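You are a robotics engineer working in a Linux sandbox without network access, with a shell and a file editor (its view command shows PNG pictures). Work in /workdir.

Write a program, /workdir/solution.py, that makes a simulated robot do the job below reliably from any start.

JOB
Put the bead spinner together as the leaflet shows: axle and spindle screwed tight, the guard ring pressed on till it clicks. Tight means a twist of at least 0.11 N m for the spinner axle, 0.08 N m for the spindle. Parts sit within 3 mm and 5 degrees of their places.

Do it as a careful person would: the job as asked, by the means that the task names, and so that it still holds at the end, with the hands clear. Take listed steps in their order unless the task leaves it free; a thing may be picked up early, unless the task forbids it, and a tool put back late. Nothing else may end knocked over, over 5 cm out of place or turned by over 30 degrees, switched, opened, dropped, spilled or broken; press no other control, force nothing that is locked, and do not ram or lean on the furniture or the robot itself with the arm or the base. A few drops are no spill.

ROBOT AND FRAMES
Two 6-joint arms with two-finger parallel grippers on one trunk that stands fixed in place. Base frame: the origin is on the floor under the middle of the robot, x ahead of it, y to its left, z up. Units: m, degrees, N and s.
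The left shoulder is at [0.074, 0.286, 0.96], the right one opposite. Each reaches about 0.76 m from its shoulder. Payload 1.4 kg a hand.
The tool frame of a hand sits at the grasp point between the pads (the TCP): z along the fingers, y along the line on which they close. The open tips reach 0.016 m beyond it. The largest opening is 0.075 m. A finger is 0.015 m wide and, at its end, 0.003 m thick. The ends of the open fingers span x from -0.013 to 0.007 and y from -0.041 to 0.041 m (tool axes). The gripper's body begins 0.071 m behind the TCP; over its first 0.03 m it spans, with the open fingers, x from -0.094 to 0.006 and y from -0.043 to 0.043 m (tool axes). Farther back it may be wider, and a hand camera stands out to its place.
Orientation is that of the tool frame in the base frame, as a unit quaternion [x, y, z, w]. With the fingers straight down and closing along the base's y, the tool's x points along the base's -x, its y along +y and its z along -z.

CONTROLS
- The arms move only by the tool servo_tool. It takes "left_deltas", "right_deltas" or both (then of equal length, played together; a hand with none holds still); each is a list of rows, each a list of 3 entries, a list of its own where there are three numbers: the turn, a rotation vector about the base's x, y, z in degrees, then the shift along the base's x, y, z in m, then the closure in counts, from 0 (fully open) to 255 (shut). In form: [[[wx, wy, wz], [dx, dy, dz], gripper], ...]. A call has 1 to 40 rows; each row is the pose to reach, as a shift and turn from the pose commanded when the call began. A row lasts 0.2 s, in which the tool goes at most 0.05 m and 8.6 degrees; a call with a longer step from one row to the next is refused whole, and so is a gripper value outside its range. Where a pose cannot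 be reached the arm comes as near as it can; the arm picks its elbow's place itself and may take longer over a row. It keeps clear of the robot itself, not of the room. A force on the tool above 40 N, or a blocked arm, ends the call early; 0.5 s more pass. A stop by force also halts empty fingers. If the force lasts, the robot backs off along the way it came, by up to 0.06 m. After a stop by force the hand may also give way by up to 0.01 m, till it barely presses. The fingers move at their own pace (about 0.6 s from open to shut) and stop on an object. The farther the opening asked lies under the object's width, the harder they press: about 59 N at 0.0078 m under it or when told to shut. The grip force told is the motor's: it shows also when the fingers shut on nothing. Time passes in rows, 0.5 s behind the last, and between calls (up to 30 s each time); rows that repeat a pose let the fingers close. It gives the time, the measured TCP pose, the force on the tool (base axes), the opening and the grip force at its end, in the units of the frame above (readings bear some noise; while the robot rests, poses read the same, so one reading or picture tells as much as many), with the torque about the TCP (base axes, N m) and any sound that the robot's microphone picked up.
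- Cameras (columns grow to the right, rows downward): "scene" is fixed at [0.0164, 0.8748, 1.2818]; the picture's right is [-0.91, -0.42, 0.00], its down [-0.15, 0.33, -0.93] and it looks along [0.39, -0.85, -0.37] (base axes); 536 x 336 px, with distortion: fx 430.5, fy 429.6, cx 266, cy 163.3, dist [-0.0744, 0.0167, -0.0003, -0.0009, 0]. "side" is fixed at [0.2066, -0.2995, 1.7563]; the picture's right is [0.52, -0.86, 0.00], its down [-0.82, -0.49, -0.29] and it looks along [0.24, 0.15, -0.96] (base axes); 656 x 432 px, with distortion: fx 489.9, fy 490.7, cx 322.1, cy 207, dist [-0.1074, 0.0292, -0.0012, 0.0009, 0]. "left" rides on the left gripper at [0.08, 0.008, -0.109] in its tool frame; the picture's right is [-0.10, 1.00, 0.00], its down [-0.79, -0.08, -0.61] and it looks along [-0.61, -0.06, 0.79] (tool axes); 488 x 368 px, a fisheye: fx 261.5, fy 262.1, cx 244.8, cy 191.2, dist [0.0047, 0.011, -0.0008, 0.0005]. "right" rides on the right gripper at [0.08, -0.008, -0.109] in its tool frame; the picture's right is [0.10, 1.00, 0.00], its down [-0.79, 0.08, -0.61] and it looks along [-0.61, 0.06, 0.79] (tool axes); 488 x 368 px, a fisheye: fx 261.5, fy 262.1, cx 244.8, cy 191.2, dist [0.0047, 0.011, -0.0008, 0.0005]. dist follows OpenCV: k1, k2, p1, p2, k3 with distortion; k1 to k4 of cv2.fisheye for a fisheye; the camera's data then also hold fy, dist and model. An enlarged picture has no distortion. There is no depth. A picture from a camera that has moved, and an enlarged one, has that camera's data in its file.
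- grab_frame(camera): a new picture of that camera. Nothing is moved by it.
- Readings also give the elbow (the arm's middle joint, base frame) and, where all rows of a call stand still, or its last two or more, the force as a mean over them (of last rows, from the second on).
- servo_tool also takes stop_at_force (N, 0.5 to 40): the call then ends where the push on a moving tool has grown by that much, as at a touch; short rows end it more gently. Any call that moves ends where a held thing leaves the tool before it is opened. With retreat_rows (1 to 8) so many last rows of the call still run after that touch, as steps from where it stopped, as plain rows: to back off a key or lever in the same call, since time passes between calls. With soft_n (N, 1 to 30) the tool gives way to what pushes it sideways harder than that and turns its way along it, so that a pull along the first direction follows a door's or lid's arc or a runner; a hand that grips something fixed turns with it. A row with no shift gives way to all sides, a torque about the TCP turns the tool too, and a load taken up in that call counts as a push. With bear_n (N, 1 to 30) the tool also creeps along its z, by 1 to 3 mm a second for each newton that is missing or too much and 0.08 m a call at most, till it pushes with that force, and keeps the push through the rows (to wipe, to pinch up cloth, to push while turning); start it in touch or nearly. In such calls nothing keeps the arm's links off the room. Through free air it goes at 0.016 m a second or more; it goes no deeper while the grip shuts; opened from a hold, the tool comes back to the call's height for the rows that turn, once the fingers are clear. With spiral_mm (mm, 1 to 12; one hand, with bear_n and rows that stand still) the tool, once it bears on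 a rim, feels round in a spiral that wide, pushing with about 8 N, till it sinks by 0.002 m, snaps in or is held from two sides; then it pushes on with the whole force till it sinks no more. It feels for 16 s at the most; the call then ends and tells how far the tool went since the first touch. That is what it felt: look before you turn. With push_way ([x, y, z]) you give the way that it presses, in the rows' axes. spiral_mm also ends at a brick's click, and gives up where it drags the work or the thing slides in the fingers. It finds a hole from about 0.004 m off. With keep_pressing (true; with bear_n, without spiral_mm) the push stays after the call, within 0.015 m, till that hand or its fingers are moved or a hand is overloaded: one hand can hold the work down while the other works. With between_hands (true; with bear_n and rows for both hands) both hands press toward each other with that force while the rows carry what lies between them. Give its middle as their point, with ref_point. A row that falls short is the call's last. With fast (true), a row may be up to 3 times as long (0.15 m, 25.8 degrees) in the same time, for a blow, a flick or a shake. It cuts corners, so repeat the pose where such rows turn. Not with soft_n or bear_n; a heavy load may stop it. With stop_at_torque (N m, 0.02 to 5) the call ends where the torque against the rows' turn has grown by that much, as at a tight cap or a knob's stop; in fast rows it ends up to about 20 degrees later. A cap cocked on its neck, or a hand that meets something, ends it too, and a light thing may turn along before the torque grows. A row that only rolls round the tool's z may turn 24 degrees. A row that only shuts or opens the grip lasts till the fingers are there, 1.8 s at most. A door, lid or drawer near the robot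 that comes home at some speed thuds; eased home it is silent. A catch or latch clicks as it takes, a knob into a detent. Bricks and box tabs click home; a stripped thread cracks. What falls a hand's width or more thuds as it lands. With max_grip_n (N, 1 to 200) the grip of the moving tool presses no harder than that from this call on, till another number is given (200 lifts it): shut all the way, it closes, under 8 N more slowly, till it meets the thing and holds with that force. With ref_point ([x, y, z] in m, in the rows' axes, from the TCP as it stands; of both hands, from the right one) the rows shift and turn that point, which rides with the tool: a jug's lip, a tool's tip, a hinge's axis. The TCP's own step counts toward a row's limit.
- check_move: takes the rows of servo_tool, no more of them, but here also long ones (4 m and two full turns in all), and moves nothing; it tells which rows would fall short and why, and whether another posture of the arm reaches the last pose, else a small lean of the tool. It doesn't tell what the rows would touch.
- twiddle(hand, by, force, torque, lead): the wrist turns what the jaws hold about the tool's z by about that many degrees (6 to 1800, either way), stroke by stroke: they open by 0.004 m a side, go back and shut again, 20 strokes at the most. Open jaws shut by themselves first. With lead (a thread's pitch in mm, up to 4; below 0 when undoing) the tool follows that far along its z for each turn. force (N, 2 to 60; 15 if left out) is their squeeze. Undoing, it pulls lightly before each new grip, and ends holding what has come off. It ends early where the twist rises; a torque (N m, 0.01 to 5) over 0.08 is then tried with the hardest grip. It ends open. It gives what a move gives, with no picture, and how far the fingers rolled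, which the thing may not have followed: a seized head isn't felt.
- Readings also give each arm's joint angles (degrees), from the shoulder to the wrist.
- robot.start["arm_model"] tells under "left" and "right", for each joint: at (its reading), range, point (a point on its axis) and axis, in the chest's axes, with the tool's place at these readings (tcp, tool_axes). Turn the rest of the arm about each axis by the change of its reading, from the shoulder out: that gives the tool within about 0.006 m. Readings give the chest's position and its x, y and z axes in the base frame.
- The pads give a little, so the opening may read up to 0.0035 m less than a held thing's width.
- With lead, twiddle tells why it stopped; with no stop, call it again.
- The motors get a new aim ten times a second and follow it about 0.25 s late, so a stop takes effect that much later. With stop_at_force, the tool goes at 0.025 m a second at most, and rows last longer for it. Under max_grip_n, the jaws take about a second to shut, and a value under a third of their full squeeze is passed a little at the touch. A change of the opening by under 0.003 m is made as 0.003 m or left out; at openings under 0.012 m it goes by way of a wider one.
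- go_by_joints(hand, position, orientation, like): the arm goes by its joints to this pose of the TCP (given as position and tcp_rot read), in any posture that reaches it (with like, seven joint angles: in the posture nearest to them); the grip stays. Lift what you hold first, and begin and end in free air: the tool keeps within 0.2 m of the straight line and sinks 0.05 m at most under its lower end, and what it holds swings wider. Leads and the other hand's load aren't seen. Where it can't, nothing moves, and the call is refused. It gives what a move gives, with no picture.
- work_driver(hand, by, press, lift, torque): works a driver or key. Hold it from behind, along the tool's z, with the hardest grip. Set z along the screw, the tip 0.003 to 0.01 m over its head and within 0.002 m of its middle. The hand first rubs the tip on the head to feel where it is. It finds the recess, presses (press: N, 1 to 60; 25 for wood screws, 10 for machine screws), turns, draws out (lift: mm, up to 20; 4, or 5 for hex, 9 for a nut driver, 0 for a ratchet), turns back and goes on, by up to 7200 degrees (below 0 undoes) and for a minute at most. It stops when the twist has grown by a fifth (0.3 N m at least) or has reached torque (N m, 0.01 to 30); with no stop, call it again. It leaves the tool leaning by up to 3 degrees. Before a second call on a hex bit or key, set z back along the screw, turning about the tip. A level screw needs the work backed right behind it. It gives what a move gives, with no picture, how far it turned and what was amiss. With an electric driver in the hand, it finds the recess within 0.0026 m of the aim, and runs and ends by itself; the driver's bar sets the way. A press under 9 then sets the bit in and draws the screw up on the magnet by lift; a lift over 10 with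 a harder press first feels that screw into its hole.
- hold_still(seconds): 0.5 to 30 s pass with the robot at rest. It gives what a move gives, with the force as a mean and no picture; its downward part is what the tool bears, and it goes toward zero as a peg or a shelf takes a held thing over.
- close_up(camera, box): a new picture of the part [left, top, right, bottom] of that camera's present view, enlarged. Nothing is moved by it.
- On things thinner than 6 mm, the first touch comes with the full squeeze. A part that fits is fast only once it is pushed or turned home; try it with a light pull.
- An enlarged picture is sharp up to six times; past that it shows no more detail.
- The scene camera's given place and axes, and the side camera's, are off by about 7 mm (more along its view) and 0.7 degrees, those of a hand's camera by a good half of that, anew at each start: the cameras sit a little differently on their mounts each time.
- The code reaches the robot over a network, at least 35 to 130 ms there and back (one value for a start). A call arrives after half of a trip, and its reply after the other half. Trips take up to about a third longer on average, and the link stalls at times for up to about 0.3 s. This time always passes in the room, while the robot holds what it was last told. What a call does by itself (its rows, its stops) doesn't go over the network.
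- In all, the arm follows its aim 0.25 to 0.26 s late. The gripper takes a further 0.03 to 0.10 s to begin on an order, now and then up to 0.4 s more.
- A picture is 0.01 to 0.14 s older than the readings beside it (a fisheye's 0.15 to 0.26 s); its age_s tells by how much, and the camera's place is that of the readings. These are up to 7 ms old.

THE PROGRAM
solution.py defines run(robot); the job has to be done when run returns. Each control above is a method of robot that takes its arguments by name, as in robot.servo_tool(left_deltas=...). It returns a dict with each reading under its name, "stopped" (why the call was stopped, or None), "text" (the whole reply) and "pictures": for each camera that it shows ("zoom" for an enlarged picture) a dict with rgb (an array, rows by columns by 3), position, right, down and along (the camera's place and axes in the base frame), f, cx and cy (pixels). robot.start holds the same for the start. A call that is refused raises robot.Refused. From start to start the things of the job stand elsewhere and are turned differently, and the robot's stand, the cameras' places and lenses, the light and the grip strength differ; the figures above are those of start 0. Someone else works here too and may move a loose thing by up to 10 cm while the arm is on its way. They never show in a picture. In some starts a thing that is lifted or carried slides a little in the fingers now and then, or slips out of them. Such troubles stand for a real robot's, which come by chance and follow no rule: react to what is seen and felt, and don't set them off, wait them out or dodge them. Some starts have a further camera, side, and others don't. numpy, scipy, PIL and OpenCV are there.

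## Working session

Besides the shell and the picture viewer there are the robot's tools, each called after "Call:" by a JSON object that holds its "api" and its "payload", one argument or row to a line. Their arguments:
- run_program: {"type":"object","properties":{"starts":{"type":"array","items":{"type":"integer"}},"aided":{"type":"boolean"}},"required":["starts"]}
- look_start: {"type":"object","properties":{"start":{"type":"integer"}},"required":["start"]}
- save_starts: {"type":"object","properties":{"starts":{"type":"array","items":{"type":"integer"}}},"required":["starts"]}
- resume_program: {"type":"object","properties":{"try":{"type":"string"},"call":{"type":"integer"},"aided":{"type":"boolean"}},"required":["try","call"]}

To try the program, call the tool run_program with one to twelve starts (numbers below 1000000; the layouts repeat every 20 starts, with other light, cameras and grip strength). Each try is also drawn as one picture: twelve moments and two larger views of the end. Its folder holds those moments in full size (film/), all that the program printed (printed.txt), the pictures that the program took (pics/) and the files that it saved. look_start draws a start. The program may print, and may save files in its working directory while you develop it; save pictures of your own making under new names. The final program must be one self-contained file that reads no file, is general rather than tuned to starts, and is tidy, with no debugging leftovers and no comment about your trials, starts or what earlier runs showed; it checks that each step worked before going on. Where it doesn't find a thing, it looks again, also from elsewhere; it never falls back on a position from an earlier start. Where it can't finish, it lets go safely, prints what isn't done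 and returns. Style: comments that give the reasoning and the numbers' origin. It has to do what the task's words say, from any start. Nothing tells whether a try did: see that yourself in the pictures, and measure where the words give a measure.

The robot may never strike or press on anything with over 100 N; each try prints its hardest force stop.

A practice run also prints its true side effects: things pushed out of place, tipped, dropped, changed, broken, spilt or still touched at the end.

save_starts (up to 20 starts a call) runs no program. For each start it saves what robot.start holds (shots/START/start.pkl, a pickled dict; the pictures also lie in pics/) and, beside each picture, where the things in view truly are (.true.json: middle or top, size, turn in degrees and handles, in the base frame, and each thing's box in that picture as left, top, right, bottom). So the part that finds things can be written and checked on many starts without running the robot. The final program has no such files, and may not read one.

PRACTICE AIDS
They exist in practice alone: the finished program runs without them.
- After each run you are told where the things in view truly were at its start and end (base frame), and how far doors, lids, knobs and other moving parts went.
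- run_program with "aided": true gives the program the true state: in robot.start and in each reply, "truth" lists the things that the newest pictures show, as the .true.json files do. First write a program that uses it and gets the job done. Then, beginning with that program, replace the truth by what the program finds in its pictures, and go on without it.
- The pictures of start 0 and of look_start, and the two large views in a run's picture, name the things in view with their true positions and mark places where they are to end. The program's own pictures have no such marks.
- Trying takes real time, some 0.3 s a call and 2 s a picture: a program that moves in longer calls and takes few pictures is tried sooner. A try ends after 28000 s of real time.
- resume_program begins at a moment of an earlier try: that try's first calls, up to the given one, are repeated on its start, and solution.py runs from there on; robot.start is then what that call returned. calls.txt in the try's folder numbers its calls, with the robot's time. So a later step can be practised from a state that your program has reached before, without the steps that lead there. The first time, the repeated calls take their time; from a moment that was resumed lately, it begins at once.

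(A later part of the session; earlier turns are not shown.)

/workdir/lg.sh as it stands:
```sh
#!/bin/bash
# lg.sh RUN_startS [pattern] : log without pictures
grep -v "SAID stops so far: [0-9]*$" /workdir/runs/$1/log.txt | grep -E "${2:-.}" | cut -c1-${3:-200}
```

```bash
cd /workdir && cat src/h_job.py
```

```text
# ---------------------------------------------------------------- the job

class Job(Bench):
    """The leaflet's steps. Each can be called again after a trouble, and goes on from where it is."""

    def __init__(self, robot):
        super().__init__(robot)
        self.robot = robot

    def locate(self, part):
        """A part's pose at rest. One that is lost is looked for anew, and then again from other places."""
        if self.holder(part):
            self.put_aside(self.holder(part))
        for _ in range(2):
            if self.place(part) is None:
                part.astray = True
                self.survey()
        if self.place(part) is None:
            raise Trouble(f"the {part.name} is not to be seen")
        if part.astray and not part.mounted:
            self.inspect(part)
        return self.place(part)

    def mount(self, part, mark, mouth, sink, heights, release, proud, turn=None):
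        """Put a part in at a mouth so far above its seat, first by the sink and then in steps till it
        is at the height for its release; let go, and see that it rests so proud of the seat (all in mm)."""
        hand = self.holder(part)
        if not hand:
            self.locate(part)
            if part.mounted:
                return
            hand = self.fetch(part)
        if turn is None:
            turn = self.best_turn(hand, all_round(pose(part.seat + max(release, 5) * MM * Z)),
                                  (mouth + heights[0] - release) * MM)
        depths = np.linspace(sink, mouth - release, int((mouth - release - sink) / 8 + 1.9))
        self.put_in(hand, turn, mark, part.seat + mouth * MM * Z, depths * MM, np.array(heights) * MM)
        self.leave(hand, part, part.opening, proud * MM)

    def leave(self, hand, part, opening, proud=0.0):
        """Let go of a part and check it. From higher up, a tall one's base is out of the picture."""
        first = 0.012 if part.base else part.standoff
        self.let_go(hand, opening, first)
        self.confirm(hand, part, proud)
        if first < part.standoff:
            hand.go(raised(hand.meant, part.standoff - first))

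    def on_axle(self):
        """What stands on the foot's insert so far, as a mark to steer by."""
        members = [part for part in (self.axle, *self.stack) if part.mounted]
        return Stack([(part.shape, part.seat[2] - self.axle.seat[2]) for part in members]), pose(self.axle.seat)

    def run_down(self, part, height, degrees, squeeze, push):
        """Turn a part down its thread stroke by stroke, holding it at this height (mm)."""
        grips = [grip((0, 0, height), lean, (0, 0, 9)) for lean in (10, 20, 30, 40, 50)]
        _, side, tool, stroke = self.space(part, push=push).longest_stroke(
            self.hands, self.place(part), grips, 0.028, 130)
        hand, place = self.approach(side, part, tool, 0.028)
        start = hand.meant
        for _ in range(int(np.ceil(degrees / stroke))):
            way = arc(start, place[:3, 3], -stroke)
            hand.queue_grip(0)
            hand.queue(way, -push * Z, PAD)
            hand.queue(way[-1:])
            hand.queue_grip(part.width + 0.012)
            hand.queue(arc(way[-1], place[:3, 3], stroke))
        hand.play(max_grip_n=squeeze)
        self.leave(hand, part, 0.028)

    def tighten(self, hand, part, centre, stroke, step, push, twist, extra, gives=lambda: False):
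        """Turn in small steps till the wrist feels this twist, then some steps more. What the
        joints' friction adds to the reading is first found with open fingers."""
        start, opening = hand.meant, hand.opening
        for _ in range(int(600 / stroke)):
            hand.follow(arc(start, centre, -4))
            idle, left = hand.twist(4), None
            hand.shut(60)
            if not hand.is_holding:
                raise Trouble(f"the fingers missed the {part.name}")
            for count in range(int((stroke - 4) / step)):
                hand.press(arc(hand.meant, centre, -step), push, PAD)
                if left is None and (hand.twist(1) - idle > twist - 0.03 and hand.twist(4) - idle > twist
                                     or count % 3 == 2 and gives()):
                    left = extra + 1
                left = left and left - 1
                if left == 0:
                    return
            hand.open(opening)
            hand.follow(arc(hand.meant, centre, wrap(bearing_of(start[:3, 1]) - bearing_of(hand.meant[:3, 1]))))
            hand.go(start)
        part.proud = 2 * MM
        raise Trouble(f"the {part.name} does not get tight")

    def stand_axle_up(self):
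        """A lying axle can only be taken across, and level fingers bring the camera down to the
        table. So it is let go aslant in the needle's wide hole, where it rights itself on its collar."""
        axle = self.axle
        grips = [grip((0, 0, 34), lean, (0, 0, 12)) for lean in range(62, 95, 6)]
        goals = [pose(NEEDLE_HOLE - 3 * MM * Z, rot(Z, heading) @ rot(Y, tilt))
                 for heading in range(0, 360, 15) for tilt in (5, 15, 25)]
        hand = self.holder(axle) or self.fetch(axle, grips, goals)
        self.put_in(hand, self.best_turn(hand, goals, 0.04), (FOOT, pose()), NEEDLE_HOLE, [3 * MM], [0.03, 0.01])
        self.let_go(hand, axle.opening, axle.standoff)
        axle.place = pose(carry(self.foot, AXLE_IN_HOLE))

    def screw_in_axle(self):
        """Stand the axle up if it lies, start it in the insert, run it down and tighten it."""
        axle = self.axle
        hand = self.holder(axle)
        if angle(hand.held[:3, 2], -Z) > 55 if hand else self.locate(axle)[2, 2] < 0.5:
            self.stand_axle_up()
        self.mount(axle, (FOOT, pose()), 8.5, 3.8, (30, 8), 4.7, 4.7)
        if axle.proud:
            # The thread is 4.1 turns long. A light grip slips on the shaft when the collar has landed.
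            self.run_down(axle, 37, 1620, 18, 6)
        # The collar gives the leverage, and 11 N on it hold the foot on the table up to 0.3 N m.
        grips = [grip((lean / 15 - 5.5, 0, 12.5), lean, CORNER / MM) for lean in (10, 20, 30, 40)]
        _, side, tool, stroke = self.space(axle, push=11).longest_stroke(
            self.hands, raised(self.seat(axle), 5 * MM), grips, 0.045, 70)
        hand, place = self.approach(side, axle, raised(tool, -5 * MM), 0.045)
        heading = self.foot[:3, 0]

        def foot_turns():
            self.calibration.foot_may_have_moved(1 * MM, 3)
            return self.sight(hand)[1] and angle(self.foot[:3, 0], heading) > 4

        self.tighten(hand, axle, place[:3, 3], stroke, 5, 11, 0.2, 1, foot_turns)
        self.calibration.foot_may_have_moved(2 * MM, 2)
        self.leave(hand, axle, 0.045)

    def slide_on(self, part):
        # It is let go a little above its seat, where the fingertips still clear the collar.
        mouth = (self.axle.seat[2] + AXLE.height - part.seat[2]) / MM
        self.mount(part, self.on_axle(), mouth, 5.5, (30, 8), 4, 0)

    def lay_spindle_ready(self):
        """Bowl and ring may leave no room to turn the spindle round, so that is done before."""
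        self.locate(self.spindle)
        self.bowl.mounted = self.ring.mounted = True
        way = self.ways_to_fetch(self.spindle)
        self.bowl.mounted = self.ring.mounted = False
        if not way(self.spindle.place):
            self.lay_ready(self.spindle, way)

    def set_bowl(self):
        # The bowl hides the axle from close by. Its bore meets the upper bearing 30 mm above its seat.
        self.mount(self.bowl, self.on_axle(), 33, 10, (62,), 0, 0)

    def press_ring_on(self):
        """Lay the ring on the bowl's rim, and press harder and harder till the microphone hears it click."""
        ring = self.ring
        self.mount(ring, (BOWL, pose(self.bowl.seat)), 6.6, 5.6, (45, 12), 1, 1)
        # The ends of both fingers press on the collar's rim, on the near side, where the arm is stiffer.
        end, opening = np.array([1, 0, 15.3]), 0.066
        grips = [grip((-21, 0, RING.height / MM + 6), lean, end) for lean in range(5, 35, 5)]
        space = self.space(ring, push=20)
        _, side, tool = cheapest([(cost, side, tool) for side in self.hands for held in grips for cost, tool
                                  in space.ways(side, all_round(self.place(ring)), held, opening, ring.standoff)],
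                                 "no arm has room over the guard ring")
        hand, _ = self.approach(side, ring, tool, opening)
        touch = raised(hand.meant, -6 * MM)
        hand.lower(touch, 2, end * MM)
        # The bowl rocks toward the hand under it, so a push along the bowl's axis leans away.
        for force in range(4, 35, 2):
            free = self.attempt(hand.press, [touch], force, end * MM, 0.15)
            ring.fast = "snap" in hand.reply["text"]
            if ring.fast or not free:
                break
        hand.queue([touch if free else hand.tool])
        hand.go(raised(touch, ring.standoff))
        if not ring.fast:
            raise Trouble("the guard ring did not click")
        self.confirm(hand, ring, 0.0)

    def screw_on_spindle(self):
        """Start the spindle on the bowl's stud, run it down, and tighten it with both hands."""
        spindle, ring = self.spindle, self.ring
        self.mount(spindle, (RING, pose(ring.seat)), 11, 4.5, (40, 10), 6.5, 6)
        if spindle.proud:
            # The thread is 6 turns long. Pressed down, the bowl's bearings drag more than it does.
            self.run_down(spindle, 51, 2500, 40, 9)
        # To tighten it, one hand brakes the bowl with 9 N on the ring's flange while the other turns.
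        # Both lean far back, since the fingers' roots are wide.
        brakes = [grip((-45, 0, 11.5 + 5), lean, CORNER / MM) for lean in (55, 65)]
        grips = [grip((0, 0, 52), lean, (0, 0, 8)) for lean in (62, 72, 82)]
        space, plans = self.space(ring, push=9), []
        for side, held in itertools.product(self.hands, brakes):
            for cost, tool in space.ways(side, all_round(self.place(ring)), held, 0.01, ring.standoff):
                if cost < 6 and 45 < ARM_SIGN[side] * bearing_of(tool[:3, 2]) < 110:
                    # Either hand may be 0.01 m off before it has looked at its part.
                    beside = self.space(spindle, [carry(tool, gripper(0.01)) + 0.02 * way
                                                  for way in (X, -X, Y, -Y, Z, -Z)])
                    turn = beside.longest_stroke([OTHER[side]], self.place(spindle), grips, 0.034, 60,
                                                 spindle.standoff, apart_from=tool)
                    plans += [(cost + turn[0], side, tool, *turn[2:])] if turn else []
        _, side, brake, tool, stroke = cheapest(plans, "the hands have no room to tighten the spindle")
        holder, _ = self.approach(side, ring, brake, 0.01)
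        holder.lower(raised(holder.meant, -7 * MM), 9, CORNER, 0.3)
        hand, place = self.approach(OTHER[side], spindle, tool, 0.034, alone=False)
        # Past 0.16 N m the bowl slips in the ring, so some steps more do the thread no harm.
        self.tighten(hand, spindle, place[:3, 3], stroke, 4, 2, 0.11, 3)
        self.let_go(hand, 0.034, spindle.standoff)
        self.park(hand)
        holder.queue([holder.tool])
        holder.go(raised(holder.tool, ring.standoff))
        self.confirm(holder, spindle, 0.0)

    def see_hook(self):
        """How far the needle's hook is turned from the x axis of its place. The stem may hide it, and
        a printed line behind it may pass for wire, but neither happens from two sides at once."""
        needle, scores, tools = self.needle, 0, []
        while len(tools) < 3:
            hand = self.hand_over(carry(self.place(needle), STEM[-1]), tools)
            tools.append(hand.meant)
            if needle.mounted:
                self.sight(hand)
            place = self.place(needle)
            doubt = rest_spread(NEEDLE, place, 6 * MM, 2 * MM) + spread(0, [1.5, 1.5, 0])
            fit = self.look(hand, NEEDLE, place, doubt, needle, carry(place, STEM[15]))
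            if fit.support < 0.35:
                self.lose(needle)
            if not needle.mounted and place[2, 2] > 0.9:
                needle.place = shifted(place, (fit.pose - place)[:3, 3] * [1, 1, 0])
            scores = scores + hook_scores(fit.view, fit.pose)
            best = HOOK_TURNS[scores.argmax()]
            off = wrap(HOOK_TURNS - best)
            if len(tools) > 1 and scores.max() > max(2, scores[abs(off) > 25].max() + 4):
                return best + np.average(off, weights=np.exp((scores - scores.max()) / 0.4) * (abs(off) < 12))
        raise Trouble("the needle's hook is not to be seen")

    def next_needle_move(self, hook):
        """The first of the moves that end with the needle in the foot and its hook along the foot's y.

        The hook must stay between the fingers or ahead of them, so one grip can't always turn it
        far enough. Gives side, grip, the grip's turn about the needle, whether it goes to the foot,
        and the turn at which it ends. Turns are counted in tens of degrees."""
        needle, space = self.needle, self.space(self.needle)
        places = {True: self.seat(needle)} | ({} if needle.mounted else {False: needle.place})
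        moves = []
        for side, held in itertools.product(self.hands, needle.grips):
            risks = [hook_risk(held, hook + 10 * k, needle.width) for k in range(36)]
            poses = [(cost, in_foot, k) for in_foot, place in places.items() for k, (cost, _) in enumerate(
                space.ways(side, all_round(place, range(0, 360, 10)), held, needle.opening, needle.standoff))
                if cost < 3]
            moves += [(a[0] + b[0] + 1, risks, *a[1:], side, held, *b[1:]) for a in poses for b in poses
                      if b[1] > a[1] or b[1] == a[1] and places[a[1]][2, 2] > 0.9]

        @functools.cache
        def best(in_foot, turned_by, most):
            options = []
            for cost, risks, here, first, side, held, there, last in moves:
                cost += risks[(turned_by - first) % 36]
                if here == in_foot and np.isfinite(cost):
                    after = (turned_by + last - first) % 36
                    wanting = wrap(90 - hook - 10 * after)
                    if there and abs(wanting) <= 5:
                        options.append((cost, side, held, first, there, last + wanting / 10))
                    elif most > 1 and (rest := best(there, after, most - 1)):
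                        options.append((cost + rest[0], side, held, first, there, last))
            return cheapest(options)

        move = best(needle.mounted, 0, 3)
        if not move:
            raise Trouble("no arm can turn the needle as it has to stand")
        return move[1:]

    def stand_needle(self):
        """Look at the hook and move the needle, in turn, till it stands as the leaflet shows it."""
        needle, turn = self.needle, None
        for _ in range(8):
            if self.holder(needle):
                self.mount(needle, (FOOT, pose()), 15.5, 7, (30, 8), 0, 0, turn)
            if self.locate(needle)[2, 2] < 0.9:
                self.lay_ready(needle, self.ways_to_fetch(needle, needle.grips[-2:]))
            hook = self.see_hook()
            # The hook's turn is seen to about 1.5 degrees, and 5 are allowed.
            if needle.mounted and abs(wrap(hook - 90)) < 2.2:
                needle.fast = True
                return
            side, held, first, to_foot, last = self.next_needle_move(hook)
            tool = self.place(needle) @ pose(r=rot(Z, 10 * first)) @ inv(held)
            if to_foot and not needle.mounted:
                self.take(needle, side, tool, held, needle.width, needle.opening)
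                turn = self.foot[:3, :3] @ rot(Z, 10 * last)
            else:
                hand, place = self.approach(side, needle, tool, needle.opening)
                self.shut_on(hand, needle, needle.width, 20)
                hand.follow(arc(hand.meant, place[:3, 3], wrap(10 * (last - first))))
                self.let_go(hand, needle.opening, needle.standoff)
        raise Trouble("the needle's hook does not stay as the leaflet shows it")

    def recover(self, keep):
        """Get the hands out into free air. A part that is still held is kept, or laid on the table."""
        self.calibration.foot_may_have_moved(4 * MM, 3)
        for hand in self.hands.values():
            hand.rows = []
            if hand.part and not hand.is_holding or not hand.part and hand.closure == 255:
                hand.open(min(hand.opening + 0.015, WIDEST))
                hand.part = None
            if hand.tool[2, 3] < 0.93:
                self.shunned.append((hand.side, hand.tool))
                hand.queue([hand.tool])
                hand.follow(sweep(hand.side, [hand.joints, overhead(hand.side, hand.tool, hand.tool[2, 3] + 0.05)]))
            if hand.part and not keep:
                self.put_aside(hand)

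    def steps(self):
        first, sleeve, second = self.stack
        return [("find the parts", self.survey), ("screw the axle in", self.screw_in_axle),
                ("slide the first bearing on", lambda: self.slide_on(first)),
                ("slide the sleeve on", lambda: self.slide_on(sleeve)),
                ("slide the second bearing on", lambda: self.slide_on(second)),
                ("lay the spindle ready", self.lay_spindle_ready),
                ("set the bowl on", self.set_bowl), ("press the guard ring on", self.press_ring_on),
                ("screw the spindle on", self.screw_on_spindle), ("stand the needle in the foot", self.stand_needle)]

    def attempt(self, action, *arguments):
        """Whether an action ran without trouble."""
        try:
            action(*arguments)
            return True
        except (Trouble, self.robot.Refused) as trouble:
            print("Trouble:", trouble)
            return False

    def do(self, step):
        """Whether a step got done. After a trouble it is tried again, now and then with a new survey."""
        self.shunned = []
        for count in range(12):
            if self.attempt(step):
                return True
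            self.attempt(self.recover, count % 2 == 0)
            if count % 4 == 3:
                self.attempt(self.survey)
        return False


def run(robot):
    job = Job(robot)
    left = job.steps()
    while left and job.do(left[0][1]):
        left.pop(0)
    for hand in job.hands.values():
        job.attempt(job.park, hand)
    print("Not done: " + "; ".join(name for name, _ in left) if left else "The bead spinner is put together.")
```

```bash
cd /workdir && cat src/f_bench.py; cat dev/lab.py; cat dev/z1.py dev/z2.py dev/z10.py; ./lg.sh 064_start304 . 200 | tail -60
```

```text
# ---------------------------------------------------------------- the kit, and ways to hold it

def grip(point, lean, pad):
    """A part's pose in the tool frame when that point of the pads lies on this point of the part
    (both in mm) and the fingers lean so far from the part's axis."""
    return inv(pose(np.array(point) * MM, leaning(0, lean)) @ pose(-np.array(pad) * MM))


def across(height, width):
    """A hold on a lying part, as its width and grips: across it at this height, leaning either way."""
    return width, [pose(r=rot(Z, roll)) @ grip((0, 0, height), lean, (0, 0, 12))
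                   for lean in range(50, 140, 10) for roll in (0, 180)]


def endwise(height, width, over):
    """A hold on a lying part that needs no room beside it: the tips pinch the two faces that lie about
    this height, so far over its axis."""
    return width, [inv(pose(np.array([-over, 0, height]) * MM, np.c_[way * Y, way * Z, X]) @ pose(-TIP * Z))
                   for way in (1, -1)]


class Part:
    """A part of the kit, with its seat in the foot's frame, the tilts at which it may rest (the
    usual one first), its width in the grips in which it can be put in, and its slot in the rack; all in mm."""

    def __init__(self, name, shape, seat, tilts, width, grips, holds=(), slot=None):
        self.name, self.shape, self.seat = name, shape, np.array(seat) * MM
        self.rests = [resting(shape, tilt) for tilt in tilts]
        self.width, self.grips = width * MM, grips
        self.opening = min(self.width + 18 * MM, 0.052)
        self.slot = slot and np.array(slot) * MM
        self.bulk, self.standoff = shape.surface(4 * MM)[0], 0.055
        # How to take it when it lies and has to be laid anew, with the fingers clear of the rest of it.
        self.holds = [(wide * MM, [held for held in some if not any(
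            in_gripper(carry(held, shape.surface(1.5 * MM)[0]) + slip * X, (wide + 5) * MM, 1 * MM).any()
            for slip in (-4 * MM, 4 * MM))]) for wide, some in holds]
        self.place = None              # its pose while it is loose and in no hand, if that is known
        self.astray = False            # whether it has fallen, or was not where it should be
        self.mounted, self.proud = False, 0.0
        self.threaded, self.fast = False, False        # fast: it can no longer be lifted off
        self.base = None               # the part to measure its place from, if not the foot

    def rests_like(self, place):
        """The rests that are tilted about as this pose is; one that has gone astray may be in any."""
        return [rest for rest in self.rests
                if self.astray or abs(angle(rest[:3, 2], Z) - angle(place[:3, 2], Z)) < 20]


def kit():
    """The parts in the leaflet's order."""
    def bearing(name, seat, slot):
        # On the bare table only the very ends of the fingers can take it.
        return Part(name, BEARING, (-23, 0, seat), [0], 22,
                    [grip((0, 0, 3.5), lean, (1, 0, 11)) for lean in (0, 10, 20, 30, 40)]
                    + [grip((0, 0, 5), lean, (2 + lean / 30, 0, 14)) for lean in (0, 15, 30)], slot=(slot, 0, 25))

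    # A lying axle only just balances on its collar; once moved, it tips onto its shaft.
    axle = Part("axle", AXLE, (-23, 0, 12), [105, 90, 42, 0], 7,
                [grip((0, 0, 40), lean, (0, 0, 9)) for lean in (30, 37, 44)],
                [across(14.4, 26), across(36, 7.7), endwise(14.2, 12, 7.1)])
    # The sleeve is taken high up, for its pedestal in the rack is as wide as it is.
    sleeve = Part("sleeve", SLEEVE, (-23, 0, 41), [0, 90], 14,
                  [grip((0, 0, 12.5), lean, (1, 0, 11)) for lean in (0, 10, 20, 30, 40)]
                  + [grip((0, 0, 8), 68, (0, 0, 12))], [across(8, 14), endwise(8, 16, -2)], (-48, 0, 25))
    bowl = Part("bowl", BOWL, (-23, 0, 34), [0], 34,
                [grip((0, 0, 40), lean, (0, 0, 8)) for lean in (5, 15, 25, 35, 45)])
    ring = Part("guard ring", RING, (-23, 0, 62), [0], 3.6,
                [grip((0, side * 37.7, 15.5), lean, (3.5, 0, 17.5))
                 for side in (1, -1) for lean in (5, 15, 25, 35, 45)])
    # The spindle lies on the table, so it is taken across and ends up in level fingers.
    spindle = Part("spindle", SPINDLE, (-23, 0, 82), [97, 0], 12.8,
                   [grip((0, 0, 50), lean, (0, 0, 11.5)) for lean in (70, 73, 76)],
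                   [across(48, 13), across(12, 24), across(60, 12.3)])
    spindle.base, axle.threaded, spindle.threaded = ring, True, True
    needle = Part("needle", NEEDLE, (63, 0, 5), [90, 0], 11.4,
                  [grip((0, 0, 38), lean, (0, 0, 11)) for lean in (15, 30, 45, 55)]
                  + [grip((0, 0, 38), 57, (-2, 0, 13.5))], [across(25, 12)], (81, 0, 4))
    # The fingers must pass the hook, whichever way it points, so all the room that it sweeps counts.
    needle.bulk = np.vstack([needle.bulk, STEM] + [HOOK[::4] @ rot(Z, turn) - drop * Z for turn in range(0, 360, 20)
                                                   for drop in np.arange(0, 0.05, 8 * MM)])
    needle.opening, needle.standoff = 0.056, 0.085
    return (axle, bearing("first bearing", 34, -90), sleeve, bearing("second bearing", 57, -6), bowl,
            ring, spindle, needle)


# ---------------------------------------------------------------- choosing poses

@functools.cache
def gripper(opening):
    """Points on the fingers, the gripper's body, the wrist and the camera, in the tool frame."""
    plate = np.array([(x, y, z) for z in np.linspace(FINGER_Z[0], TIP, 17)
                      for sweep_x in [np.interp(z, FINGER_Z, FINGER_SWEEP)]
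                      for x in np.linspace(sweep_x, FINGER_EDGE, int((FINGER_EDGE - sweep_x) / 0.006) + 2)
                      for y in (0, np.interp(z, FINGER_Z, FINGER_BACK))]) + opening / 2 * Y
    solids = [((-0.094, -0.045, -0.14), (0.006, 0.045, -0.066)),
              ((-0.08, -0.035, -0.2), (-0.01, 0.035, -0.14)),
              ((0.006, -0.022, -0.124), (0.094, 0.022, -0.094))]
    return np.vstack([plate, plate * [1, -1, 1]] + [box(*np.array(s), 0.012) for s in solids])


def all_round(place, turns=range(-180, 180, 10)):
    """A part's pose, turned about the part's own axis."""
    return [place @ pose(r=rot(Z, turn)) for turn in turns]


def sides_of(place):
    """The same, as far as the fingers can come at it: across a lying part they may tip by 30 degrees."""
    return all_round(place) if place[2, 2] > 0.5 else all_round(place, range(-30, 40, 10))


class Space:
    """What is in the way, as a cloud of points, and how hard the hand is to push down there."""

    # The front of the robot's own platform, with the margin that the robot keeps from it.
    PLATFORM = box(np.array([0.16, -0.44, 0.72]), np.array([0.175, 0.44, 0.84]), 8 * MM)
    FAR = 0.03

    def __init__(self, clouds, push, shunned):
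        self.tree, self.push, self.shunned = cKDTree(np.vstack([self.PLATFORM, *clouds])), push, shunned

    def distance(self, points):
        return min(self.FAR, self.tree.query(points, distance_upper_bound=self.FAR)[0].min())

    def clearance(self, tool, opening):
        """How far the hand stays from things and from the table, which the tips may come near."""
        points = gripper(round(opening, 3))
        placed = carry(tool, points)
        over_table = (placed[:, 2] - TABLE + 3 * MM * (points[:, 2] > 0.008)).min()
        return over_table if over_table < 2 * MM else min(over_table, self.distance(placed))

    def cost(self, side, tool, opening, rise=0.0, least=4 * MM):
        """What speaks against a pose and the way up from it: joints near their limits, things near
        the hand, a soft arm, and earlier failures. Points are about 4 mm apart, so anything nearer
        may be touching."""
        room = joint_room(side, tool)
        if room > 2 and rise:
            room = min(room, joint_room(side, raised(tool, rise)) + 3)
        gap = self.clearance(tool, opening) if room > 2 else 0
        if gap < least:
            return np.inf
        # An aim more than about 0.125 m ahead of the tool counts as a blocked arm.
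        q = joints_for(side, tool)
        ahead = np.linalg.norm((chain(side, q + lead(side, q, -self.push * Z, PAD))[0] - tool)[:3, 3])
        failures = sum(side == arm and np.linalg.norm(difference(tool, there) / np.repeat([0.1, 25], 3)) < 1
                       for arm, there in self.shunned)
        return (np.exp((2 - room) / 10) + 1.5 * np.exp((4 * MM - gap) / (5 * MM)) + (ahead / 0.075) ** 3
                + 0.4 * failures)

    def ways(self, side, places, held, opening, *how):
        """(cost, tool pose) for a part in one grip at each of these places."""
        return [(self.cost(side, place @ inv(held), opening, *how), place @ inv(held)) for place in places]

    def longest_stroke(self, sides, place, grips, opening, most, rise=0.055, apart_from=None):
        """The best clockwise stroke about a standing part: (cost, side, first tool pose, degrees).
        Another hand's pose may be given; the arms then need 65 degrees between their headings."""
        strokes = []
        for side, held in itertools.product(sides, grips):
            costs, tools = zip(*self.ways(side, all_round(pose(place[:3, 3])), held, opening, rise))
            if apart_from is not None:
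                costs = [cost if ARM_SIGN[side] * (bearing_of(tool[:3, 2]) - bearing_of(apart_from[:3, 2])) > 65
                         else np.inf for cost, tool in zip(costs, tools)]
            for first, steps in itertools.product(range(len(costs)), range(3, most // 10 + 1)):
                if steps <= first:
                    strokes.append((max(costs[first - steps:first + 1]) + 1.2 * most / (10 * steps),
                                    side, tools[first], 10 * steps))
        return cheapest(strokes, "no arm has room to turn it" if apart_from is None else None)


def cheapest(options, lack=None):
    """The option whose first entry, its cost, is least; Trouble or None if none is possible."""
    best = min(options, key=lambda option: option[0], default=[np.inf])
    if np.isfinite(best[0]):
        return best
    if lack:
        raise Trouble(lack)


def hook_risk(held, turn, opening):
    """What speaks against a grip on the needle whose hook is turned so: the fingers would meet the
    wire, or they would if they were some mm off."""
    hook = carry(held @ pose(r=rot(Z, turn)), HOOK)
    return sum(cost for slip, cost in ((0, np.inf), (3 * MM, 1.2), (6 * MM, 0.6)) if any(
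        in_gripper(hook + way * slip * held[:3, 0], opening, 1.5 * MM).any() for way in (1, -1)))


def lookouts(side, point, turn, distance):
    """Tool poses from which a point shows in the half of the picture that the fingers leave free,
    the steepest first."""
    axes = [leaning(bearing_of(point - ARM_BASE[side]) + turn, lean) for lean in range(0, 60, 5)]
    tools = [pose(point - r @ ([0.08, 0, -0.109] + distance * rot(Y, -19) @ Z), r) for r in axes]
    return [tool for tool in tools if joint_room(side, tool) > 5 and tool[0, 3] > 0.2]


PARKED = {"left": pose([0.22, 0.42, 0.98], leaning(30, 0)),
          "right": pose([0.22, -0.42, 0.98], leaning(-30, 0))}
OTHER = {"left": "right", "right": "left"}


# ---- development helpers
import pickle,time,sys,os,traceback
np.set_printoptions(precision=2,suppress=True,linewidth=170)
def overlay(fits,scale=1,gamma=0.8,view=None):
    v=view or fits[0].view;im=cv2.resize((255*(v.lens['rgb']/255.)**gamma).astype(np.uint8),None,fx=scale,fy=scale,interpolation=cv2.INTER_CUBIC)
    for k,f in enumerate(fits):
        p,uv,n,c=f.outline()
        if len(p)<2: continue
        g,ok=f.edges(uv,n,c,3)
        for u,o,gg in zip(uv,ok,g):
            x,y=(int(round(t)) for t in (u+.5)*scale-.5)
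            cv2.rectangle(im,(x,y),(x+1,y+1),(0,255,255) if o and abs(gg)<1.3 else (255,0,255),-1)
        cv2.putText(im,'%.2f/%d'%(f.support,f.count),(30,28+14*k),0,0.45,(255,255,0),1)
    return im
NPIC=[0];SPY=[]
def keep(im,tag=''):
    im=np.ascontiguousarray(im);cv2.putText(im,tag,(30,14),0,0.45,(255,255,0),1);cv2.imwrite('o%03d.jpg'%NPIC[0],im[...,::-1]);NPIC[0]+=1;return NPIC[0]-1
def mm(d): return np.round(np.array(d)*([1e3]*3+[1]*3)[:len(d)],1)
def log(*a):
    if SPY:
        with open('log.txt','a') as f: print('%4d %6.1f'%(SPY[0].n,SPY[0].t),*a,file=f)
class Spy:
    """wraps the robot: remembers truths and texts"""
    def __init__(s,robot,n=0): SPY[:]=[s];s._r=robot;s.start=robot.start;s.Refused=robot.Refused;s.truth={};s._see(robot.start);s.f=open('replies.txt','w');s.t=robot.start.get('t',0);s.n=n
    def _see(s,r):
        seen={}
        for t in r.get('truth') or []: seen.setdefault(t['name'],[]).append(t)
        s.truth.update(seen);s.seen=seen
    def __getattr__(s,n):
        def call(**k):
            s.n+=1;r=getattr(s._r,n)(**k)
            if r.get('truth'): s._see(r)
            s.t=r.get('t',s.t)
            s.f.write('--- %d %s %s\n%s\n'%(s.n,n,{a:(b if 'deltas' not in a else (len(b),np.round(b[-1][0],1),np.round(np.array(b[-1][1])*1e3,1),b[-1][2])) for a,b in k.items()},r['text'][:1500]));s.f.flush()
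            odd=[l for l in r['text'].split('\n') if not l.startswith(('left_','right_','chest','t:','left joints','right joints','stops so far'))]
            if odd and n in('servo_tool','hold_still'): log('SAID',' | '.join(odd)[:250])
            return r
        return call
def tell(*names):
    r=SPY[0]
    return ' '.join('T:%s %s y%d t%d z%s'%(n[-6:],t['centre'][:2],t['yaw'],t['tilt'],t['foot_top_z'][0]) for n in names for t in r.seen.get(n,[]))
SHAPES={k:v for k,v in list(globals().items()) if k.isupper() and hasattr(v,'outline')}
def shape_name(sh): return next((k for k,v in SHAPES.items() if v is sh),type(sh).__name__)
class Pk(pickle.Pickler):
    def persistent_id(s,o):
        if isinstance(o,Spy): return 'robot'
        if isinstance(o,type) and o.__name__ in globals() and globals()[o.__name__] is o: return 'class:'+o.__name__
        if hasattr(o,'outline') and not isinstance(o,type) and shape_name(o) in SHAPES: return shape_name(o)
class Upk(pickle.Unpickler):
    def persistent_load(s,k): return (SPY[0] if SPY else None) if k=='robot' else globals()[k[6:]] if k.startswith('class:') else SHAPES[k]
def save(o,path,mode='wb'):
    with open(path,mode) as f: Pk(f).dump(o)
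def restore(path):
    with open(path,'rb') as f: return Upk(f).load()
def dump(job,name):
    r=SPY[0];save(dict(job=job,start=r.start,n=r.n),'job_%s.pkl'%name);log('DUMP',name)
def undump(robot,path):
    r=Spy(robot);d=restore(path);r.start=d['start'];r.n=d['n'];fresh={p.name:p for p in kit()}
    for p in d['job'].parts: p.__dict__.update({k:v for k,v in fresh[p.name].__dict__.items() if k not in('place','mounted','proud','fast','base','astray')});p.__dict__.setdefault('astray',False);p.base=fresh[p.name].base and d['job'].ring
    return d['job']
def record(f,tag):
    if not SPY: return
    v=f.view;k=keep(overlay([f]),tag)
    save(dict(lens=v.lens,tint=v.tint,tool=v.tool,mount=v.mount,opening=v.opening,shape=f.shape,guess=f.guess,spread=np.linalg.inv(f.prior),covers=f.covers,pose=f.pose,support=f.support,truth=SPY[0].seen,tag=tag),'fit%03d.pkl'%k)
    log('  o%03d'%k,tag,'%.2f/%d s%.1f'%(f.support,f.count,f.surprise),mm(difference(f.guess,f.pose)))
def wrap_method(cls,name,after):
    old=getattr(cls,name)
    def new(s,*a,**k):
        r=old(s,*a,**k);after(s,r,*a,**k);return r
    setattr(cls,name,new)
wrap_method(Bench,'look',lambda s,f,hand,shape,*a,**k:record(f,hand.side[0]+' '+shape_name(shape)))
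wrap_method(Calibration,'observe',lambda s,r,hand,f:record(f,hand.side[0]+' sight'))
def _found(s,r,views):
    log('FOUND foot',mm(s.foot[:3,3])[:2],round(s.calibration.state[26]),'rack',None if s.rack is None else mm(s.rack[:3,3])[:2],*['%s %s'%(p.name[-6:],None if p.place is None else (*np.int32(mm(carry(p.place,p.shape.middle))).tolist(),int(bearing_of(p.place[:3,2])),int(angle(p.place[:3,2],Z)))) for p in s.parts if not p.mounted])
    if SPY: save(dict(views=views,job=s,truth=SPY[0].truth),'survey%d.pkl'%s.surveys)
wrap_method(Bench,'find_all',_found)
def _plan(s,r,side,part,tool,*a,**k): log('AT',part.name,side,'hd %d lean %d room %d'%(bearing_of(-tool[:3,0]+tool[:3,2]),angle(tool[:3,2],-Z),joint_room(side,tool)),'miss',mm(difference(r[0].tool,r[0].meant))[:3])
wrap_method(Bench,'approach',_plan)
def _insp(s,r,part,hand=None): log('INSPECTED',part.name,mm(carry(part.place,part.shape.middle)),int(bearing_of(part.place[:3,2])),int(angle(part.place[:3,2],Z)),tell(TRUE[part.name]))
wrap_method(Bench,'inspect',_insp)
wrap_method(Hand,'shut',lambda s,r,*a:log('shut',s.side,s.opening))
wrap_method(Hand,'twist',lambda s,r,n:log('twist',n,round(r,2),tell('spinner axle' if s.opening>.02 else 'spindle'),tell('spinner foot' if s.opening>.02 else 'spinner bowl')))
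def _press(s,r,path,force,at,slant=0):
    if s.part: log('press',force,'short',mm(carry(s.tool,at)-carry(path[-1],at)))
wrap_method(Hand,'press',_press)
TRUE={'axle':'spinner axle','first bearing':'ball bearing','second bearing':'ball bearing','sleeve':'spacer sleeve','bowl':'spinner bowl','guard ring':'guard ring','spindle':'spindle','needle':'beading needle'}
wrap_method(Bench,'confirm',lambda s,r,hand,part,proud:log('CONFIRMED',part.name,tell(TRUE[part.name],'spinner foot')))
wrap_method(Job,'see_hook',lambda s,r:log('HOOK',round(r,1),'world',round(wrap(r+bearing_of(s.place(s.needle)[:3,0])),1),tell('beading needle','spinner foot')))
wrap_method(Job,'next_needle_move',lambda s,r,h:log('MOVE',r[0],'lean',round(angle(r[1][:3,2],-Z)),r[2:]))
_attempt=Job.attempt
def attempt(s,action,*a):
    def spy(*a):
        try: action(*a)
        except (Trouble,s.robot.Refused) as e: log('TROUBLE',e,[(f.name,f.lineno) for f in traceback.extract_tb(e.__traceback__)][1:]);raise
    return _attempt(s,spy,*a)
Job.attempt=attempt
def drive(job,first=0,last=99,only=None):
    for i,(name,step) in enumerate(job.steps()):
        if first<=i<=last and (only is None or i in only):
            dump(job,str(i));log('STEP',i,name)
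            if not job.do(step): print('FAILED',name);break
    dump(job,'end')
    for hand in job.hands.values(): job.attempt(job.park,hand)
def _play(s,r,**k):
    if np.linalg.norm(s.push)>3 and not s.part and s.closure<255: log('push',np.round(s.push,1),'felt',s.reply[s.side+'_wrist_force'],'short',mm(difference(s.meant,s.tool)),'lead',mm([np.linalg.norm((chain(s.side,s.aim)[0]-chain(s.side,s.read)[0])[:3,3])]),tell('guard ring'))
wrap_method(Hand,'play',_play)
_hs=hook_scores
def hook_scores(view,place):
    r=_hs(view,place);b=HOOK_TURNS[r.argmax()];log('hookview',b,round(r.max(),1),round(r[abs(wrap(HOOK_TURNS-b))>25].max(),1),'hd',round(bearing_of(view.tool[:3,1])-90));return r
_settle=Hand.settle
def settle(s,target,*a,**k):
    try: _settle(s,target,*a,**k)
    finally:
        m=difference(s.tool,target)[:3]
        if np.linalg.norm(m)>4*MM: log('MISS',s.side,mm(m))
Hand.settle=settle
wrap_method(Hand,'feel_down',lambda s,r,t:log('felt down',r,mm(difference(t,s.tool))[:3],s.reply[s.side+'_wrist_force']))
_near=Calibration.foot_is_near
def foot_is_near(s,place):
    d=np.linalg.norm((place-s.foot)[:2,3])
    if d>0.005 and s.foot[0,3]: log('FOOT CANDIDATE',mm(place[:2,3]),round(d,3))
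    _near(s,place)
Calibration.foot_is_near=foot_is_near
def run(robot): drive(Job(Spy(robot)))

def run(robot):
    job=undump(robot,'/workdir/runs/045_start17/job_end.pkl')
    drive(job,8,9)

# normal job; the first lay-down of a spindle is aimed 30 mm too low, as if the part had swung
def run(robot):
    job=Job(Spy(robot));old=Bench.lay_down;done=[]
    def lay(s,hand,place):
        if not done and hand.part is s.spindle:
            done.append(1);log('FAKE SWING');place=raised(place,-0.03)
        return old(s,hand,place)
    Bench.lay_down=lay
    drive(job)
 272  515.2   o076 l sight 0.82/184 s2.4 [-1.4 -7.   0.   0.4 -0.5  1.1]
 274  518.5   o077 l sight 0.94/143 s3.2 [ 0.1  3.3  0.6 -0.3  0.3 -1.2]
 276  520.7   o078 l sight 0.85/129 s1.6 [ 0.7  2.1 -0.3 -0.4 -0.  -0.2]
 279  528.8 FOOT CANDIDATE [ 541.8 -101.1] 0.005
 279  528.8   o079 r sight 0.73/122 s1.4 [ 2.3  2.3 -0.4  0.1  0.1  0.3]
 281  532.8   o080 r sight 0.91/141 s1.3 [-1.  -1.   0.2  0.2  0.  -0.2]
 283  535.0   o081 r sight 0.70/158 s1.0 [ 0.4  0.2 -0.4  0.2  0.1  0.2]
 283  535.0 FOUND foot [ 541.7 -105.1] -94 rack [ 525.3 -236.4] bowl (577, 113, 769, 0, 0) d ring (450, 65, 752, 0, 0) pindle (688, -34, 750, -104, 96) needle (610, -236, 772, 0, 0)
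 285  543.9 TROUBLE the spindle is not where it should be [('lay_spindle_ready', 1971), ('locate', 1854), ('new', 2249), ('inspect', 1517), ('lose', 1609)]
 289  556.1   o082 l sight 0.84/184 s1.1 [-1.7  0.7  0.2 -0.   0.  -0.4]
 291  559.3   o083 l sight 0.98/130 s1.1 [ 0.5  0.6  0.2 -0.1  0.1 -0.3]
 293  561.5   o084 l sight 0.78/110 s1.0 [ 0.4  0.1 -0.3 -0.2  0.1 -0.1]
 296  570.2   o085 r sight 1.00/61 s0.7 [ 0.3  0.3 -0.3  0.1  0.   0.2]
 298  573.5   o086 r sight 0.93/141 s0.9 [-0.1 -0.4 -0.   0.2  0.1  0.1]
 300  575.7   o087 r sight 0.72/151 s1.3 [ 0.6  0.3 -0.6  0.3  0.2  0.3]
 300  575.7 FOUND foot [ 541.2 -103.8] -95 rack [ 526.5 -235.7] bowl (577, 109, 769, 0, 0) d ring (450, 66, 752, 0, 0) pindle (688, -33, 750, -105, 95) needle (612, -235, 769, 0, 0)
 303  590.6 TROUBLE no camera gets near enough [('lay_spindle_ready', 1971), ('locate', 1854), ('new', 2249), ('inspect', 1497), ('hand_over', 1483), ('cheapest', 1319)]
 304  593.0 TROUBLE no camera gets near enough [('lay_spindle_ready', 1971), ('locate', 1854), ('new', 2249), ('inspect', 1497), ('hand_over', 1483), ('cheapest', 1319)]
 305  594.8 TROUBLE no camera gets near enough [('lay_spindle_ready', 1971), ('locate', 1854), ('new', 2249), ('inspect', 1497), ('hand_over', 1483), ('cheapest', 1319)]
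 306  596.7 TROUBLE no camera gets near enough [('lay_spindle_ready', 1971), ('locate', 1854), ('new', 2249), ('inspect', 1497), ('hand_over', 1483), ('cheapest', 1319)]
 308  600.6   o088 l sight 1.00/151 s1.2 [-1.7 -0.2  0.3  0.2  0.1  0.2]
 310  604.1   o089 l sight 0.96/113 s1.6 [ 2.9 -0.8 -0.7  0.2 -0.   0.1]
 312  606.4   o090 l sight 0.90/98 s0.7 [-0.1  0.  -0.  -0.1  0.1 -0.2]
 315  614.4   o091 r sight 0.84/141 s0.7 [-0.3  0.1 -0.1  0.  -0.1 -0. ]
 317  617.7   o092 r sight 0.83/126 s1.4 [ 0.2 -0.2 -0.2  0.4  0.2  0.2]
 319  619.9   o093 r sight 1.00/71 s0.9 [ 0.4  0.4 -0.6  0.2  0.1  0.1]
 319  619.9 FOUND foot [ 541.7 -104.5] -94 rack [ 524.6 -235.2] bowl (577, 108, 769, 0, 0) d ring (449, 65, 752, 0, 0) pindle (686, -33, 748, -103, 95) needle (611, -236, 772, 0, 0)
 321  627.7 TROUBLE the spindle is not where it should be [('lay_spindle_ready', 1971), ('locate', 1854), ('new', 2249), ('inspect', 1517), ('lose', 1609)]
 325  639.9   o094 l sight 0.86/184 s1.1 [-0.8  0.  -0.1 -0.2 -0.1 -0.5]
 327  643.1   o095 l sight 0.99/140 s1.6 [ 0.6  0.1  0.4  0.1  0.3 -0.1]
 329  645.4   o096 l sight 0.85/131 s1.1 [ 0.3  0.4 -0.4 -0.3 -0.2  0. ]
 332  653.4   o097 r sight 0.74/125 s0.8 [ 0.6  0.4 -0.2  0.2  0.1  0.3]
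 334  657.4   o098 r sight 0.87/140 s1.1 [-0.4 -0.6  0.1  0.3  0.1  0.1]
 336  659.6   o099 r sight 0.70/158 s1.1 [ 0.2 -0.1 -0.3  0.3  0.1  0.2]
 336  659.6 FOUND foot [ 542.1 -104.1] -95 rack [ 524.6 -235.4] bowl (578, 109, 769, 0, 0) d ring (451, 66, 752, 0, 0) pindle (689, -34, 749, -105, 96) needle (609, -235, 773, 0, 0)
 338  668.3 TROUBLE the spindle is not where it should be [('lay_spindle_ready', 1971), ('locate', 1854), ('new', 2249), ('inspect', 1517), ('lose', 1609)]
 342  680.5   o100 l sight 0.83/184 s0.8 [-1.5 -0.8  0.1  0.   0.   0.1]
 344  683.9   o101 l sight 0.96/132 s1.2 [ 0.2  0.8  0.2 -0.2  0.1 -0.4]
 346  686.0   o102 l sight 0.81/103 s1.1 [ 0.4 -0.2 -0.4 -0.2  0.1 -0.1]
 349  693.9   o103 r sight 1.00/59 s0.7 [ 0.3  0.4 -0.2  0.1 -0.   0.2]
 351  697.1   o104 r sight 0.94/142 s1.0 [-0.2 -0.5 -0.   0.2  0.   0.1]
 353  699.4   o105 r sight 0.72/151 s1.2 [ 0.6  0.3 -0.5  0.3  0.2  0.3]
 353  699.4 FOUND foot [ 541.6 -104.3] -95 rack [ 526.6 -236.2] bowl (578, 108, 769, 0, 0) d ring (451, 65, 752, 0, 0) pindle (688, -33, 750, -105, 95) needle (612, -236, 769, 0, 0)
 355  707.9 TROUBLE the spindle is not where it should be [('lay_spindle_ready', 1971), ('locate', 1854), ('new', 2249), ('inspect', 1517), ('lose', 1609)]
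 359  720.0   o106 l sight 0.99/154 s0.9 [-2.3 -2.1  0.1  0.1 -0.   0. ]
 361  723.4   o107 l sight 0.98/112 s1.4 [ 2.1 -0.9 -0.7  0.2 -0.1  0. ]
 363  725.7   o108 l sight 0.89/101 s0.8 [ 0.3  0.5 -0.1 -0.2  0.1 -0.1]
 366  733.8   o109 r sight 0.83/143 s0.8 [ 0.3  0.7 -0.1 -0.1 -0.   0. ]
 368  737.0   o110 r sight 0.87/124 s1.1 [ 0.2 -0.1 -0.3  0.3  0.1  0.1]
 370  739.2   o111 r sight 1.00/66 s0.9 [ 0.5  0.5 -0.6  0.2  0.1  0.1]
 370  739.2 FOUND foot [ 541.7 -105.5] -94 rack [ 524.1 -236.3] bowl (577, 107, 769, 0, 0) d ring (450, 64, 752, 0, 0) pindle (693, -216, 746, 115, 97) needle (610, -237, 772, 0, 0)
 372  747.4 TROUBLE the spindle is not where it should be [('lay_spindle_ready', 1971), ('locate', 1854), ('new', 2249), ('inspect', 1517), ('lose', 1609)]
 376  758.8   o112 l sight 0.85/181 s1.0 [-0.3  0.1 -0.2 -0.2 -0.1 -0.4]
 378  762.1   o113 l sight 1.00/142 s1.5 [ 0.6  0.4  0.3  0.1  0.2 -0.1]
 380  764.3   o114 l sight 0.84/131 s1.1 [ 0.4  0.7 -0.3 -0.4 -0.2  0.1]
 383  772.5   o115 r sight 0.74/128 s1.0 [ 0.7  0.5 -0.2  0.2  0.1  0.3]
 385  776.5   o116 r sight 0.89/142 s1.0 [-0.5 -0.6  0.1  0.2  0.1  0. ]
 387  778.8   o117 r sight 0.69/157 s1.1 [ 0.2 -0.1 -0.4  0.4  0.1  0.2]
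 387  778.8 FOUND foot [ 542.6 -104.5] -95 rack [ 525.3 -235.9] bowl (579, 108, 769, 0, 0) d ring (451, 65, 752, 0, 0) pindle (689, -35, 750, -105, 96) needle (608, -234, 773, 0, 0)
 387  778.8 DUMP end
```

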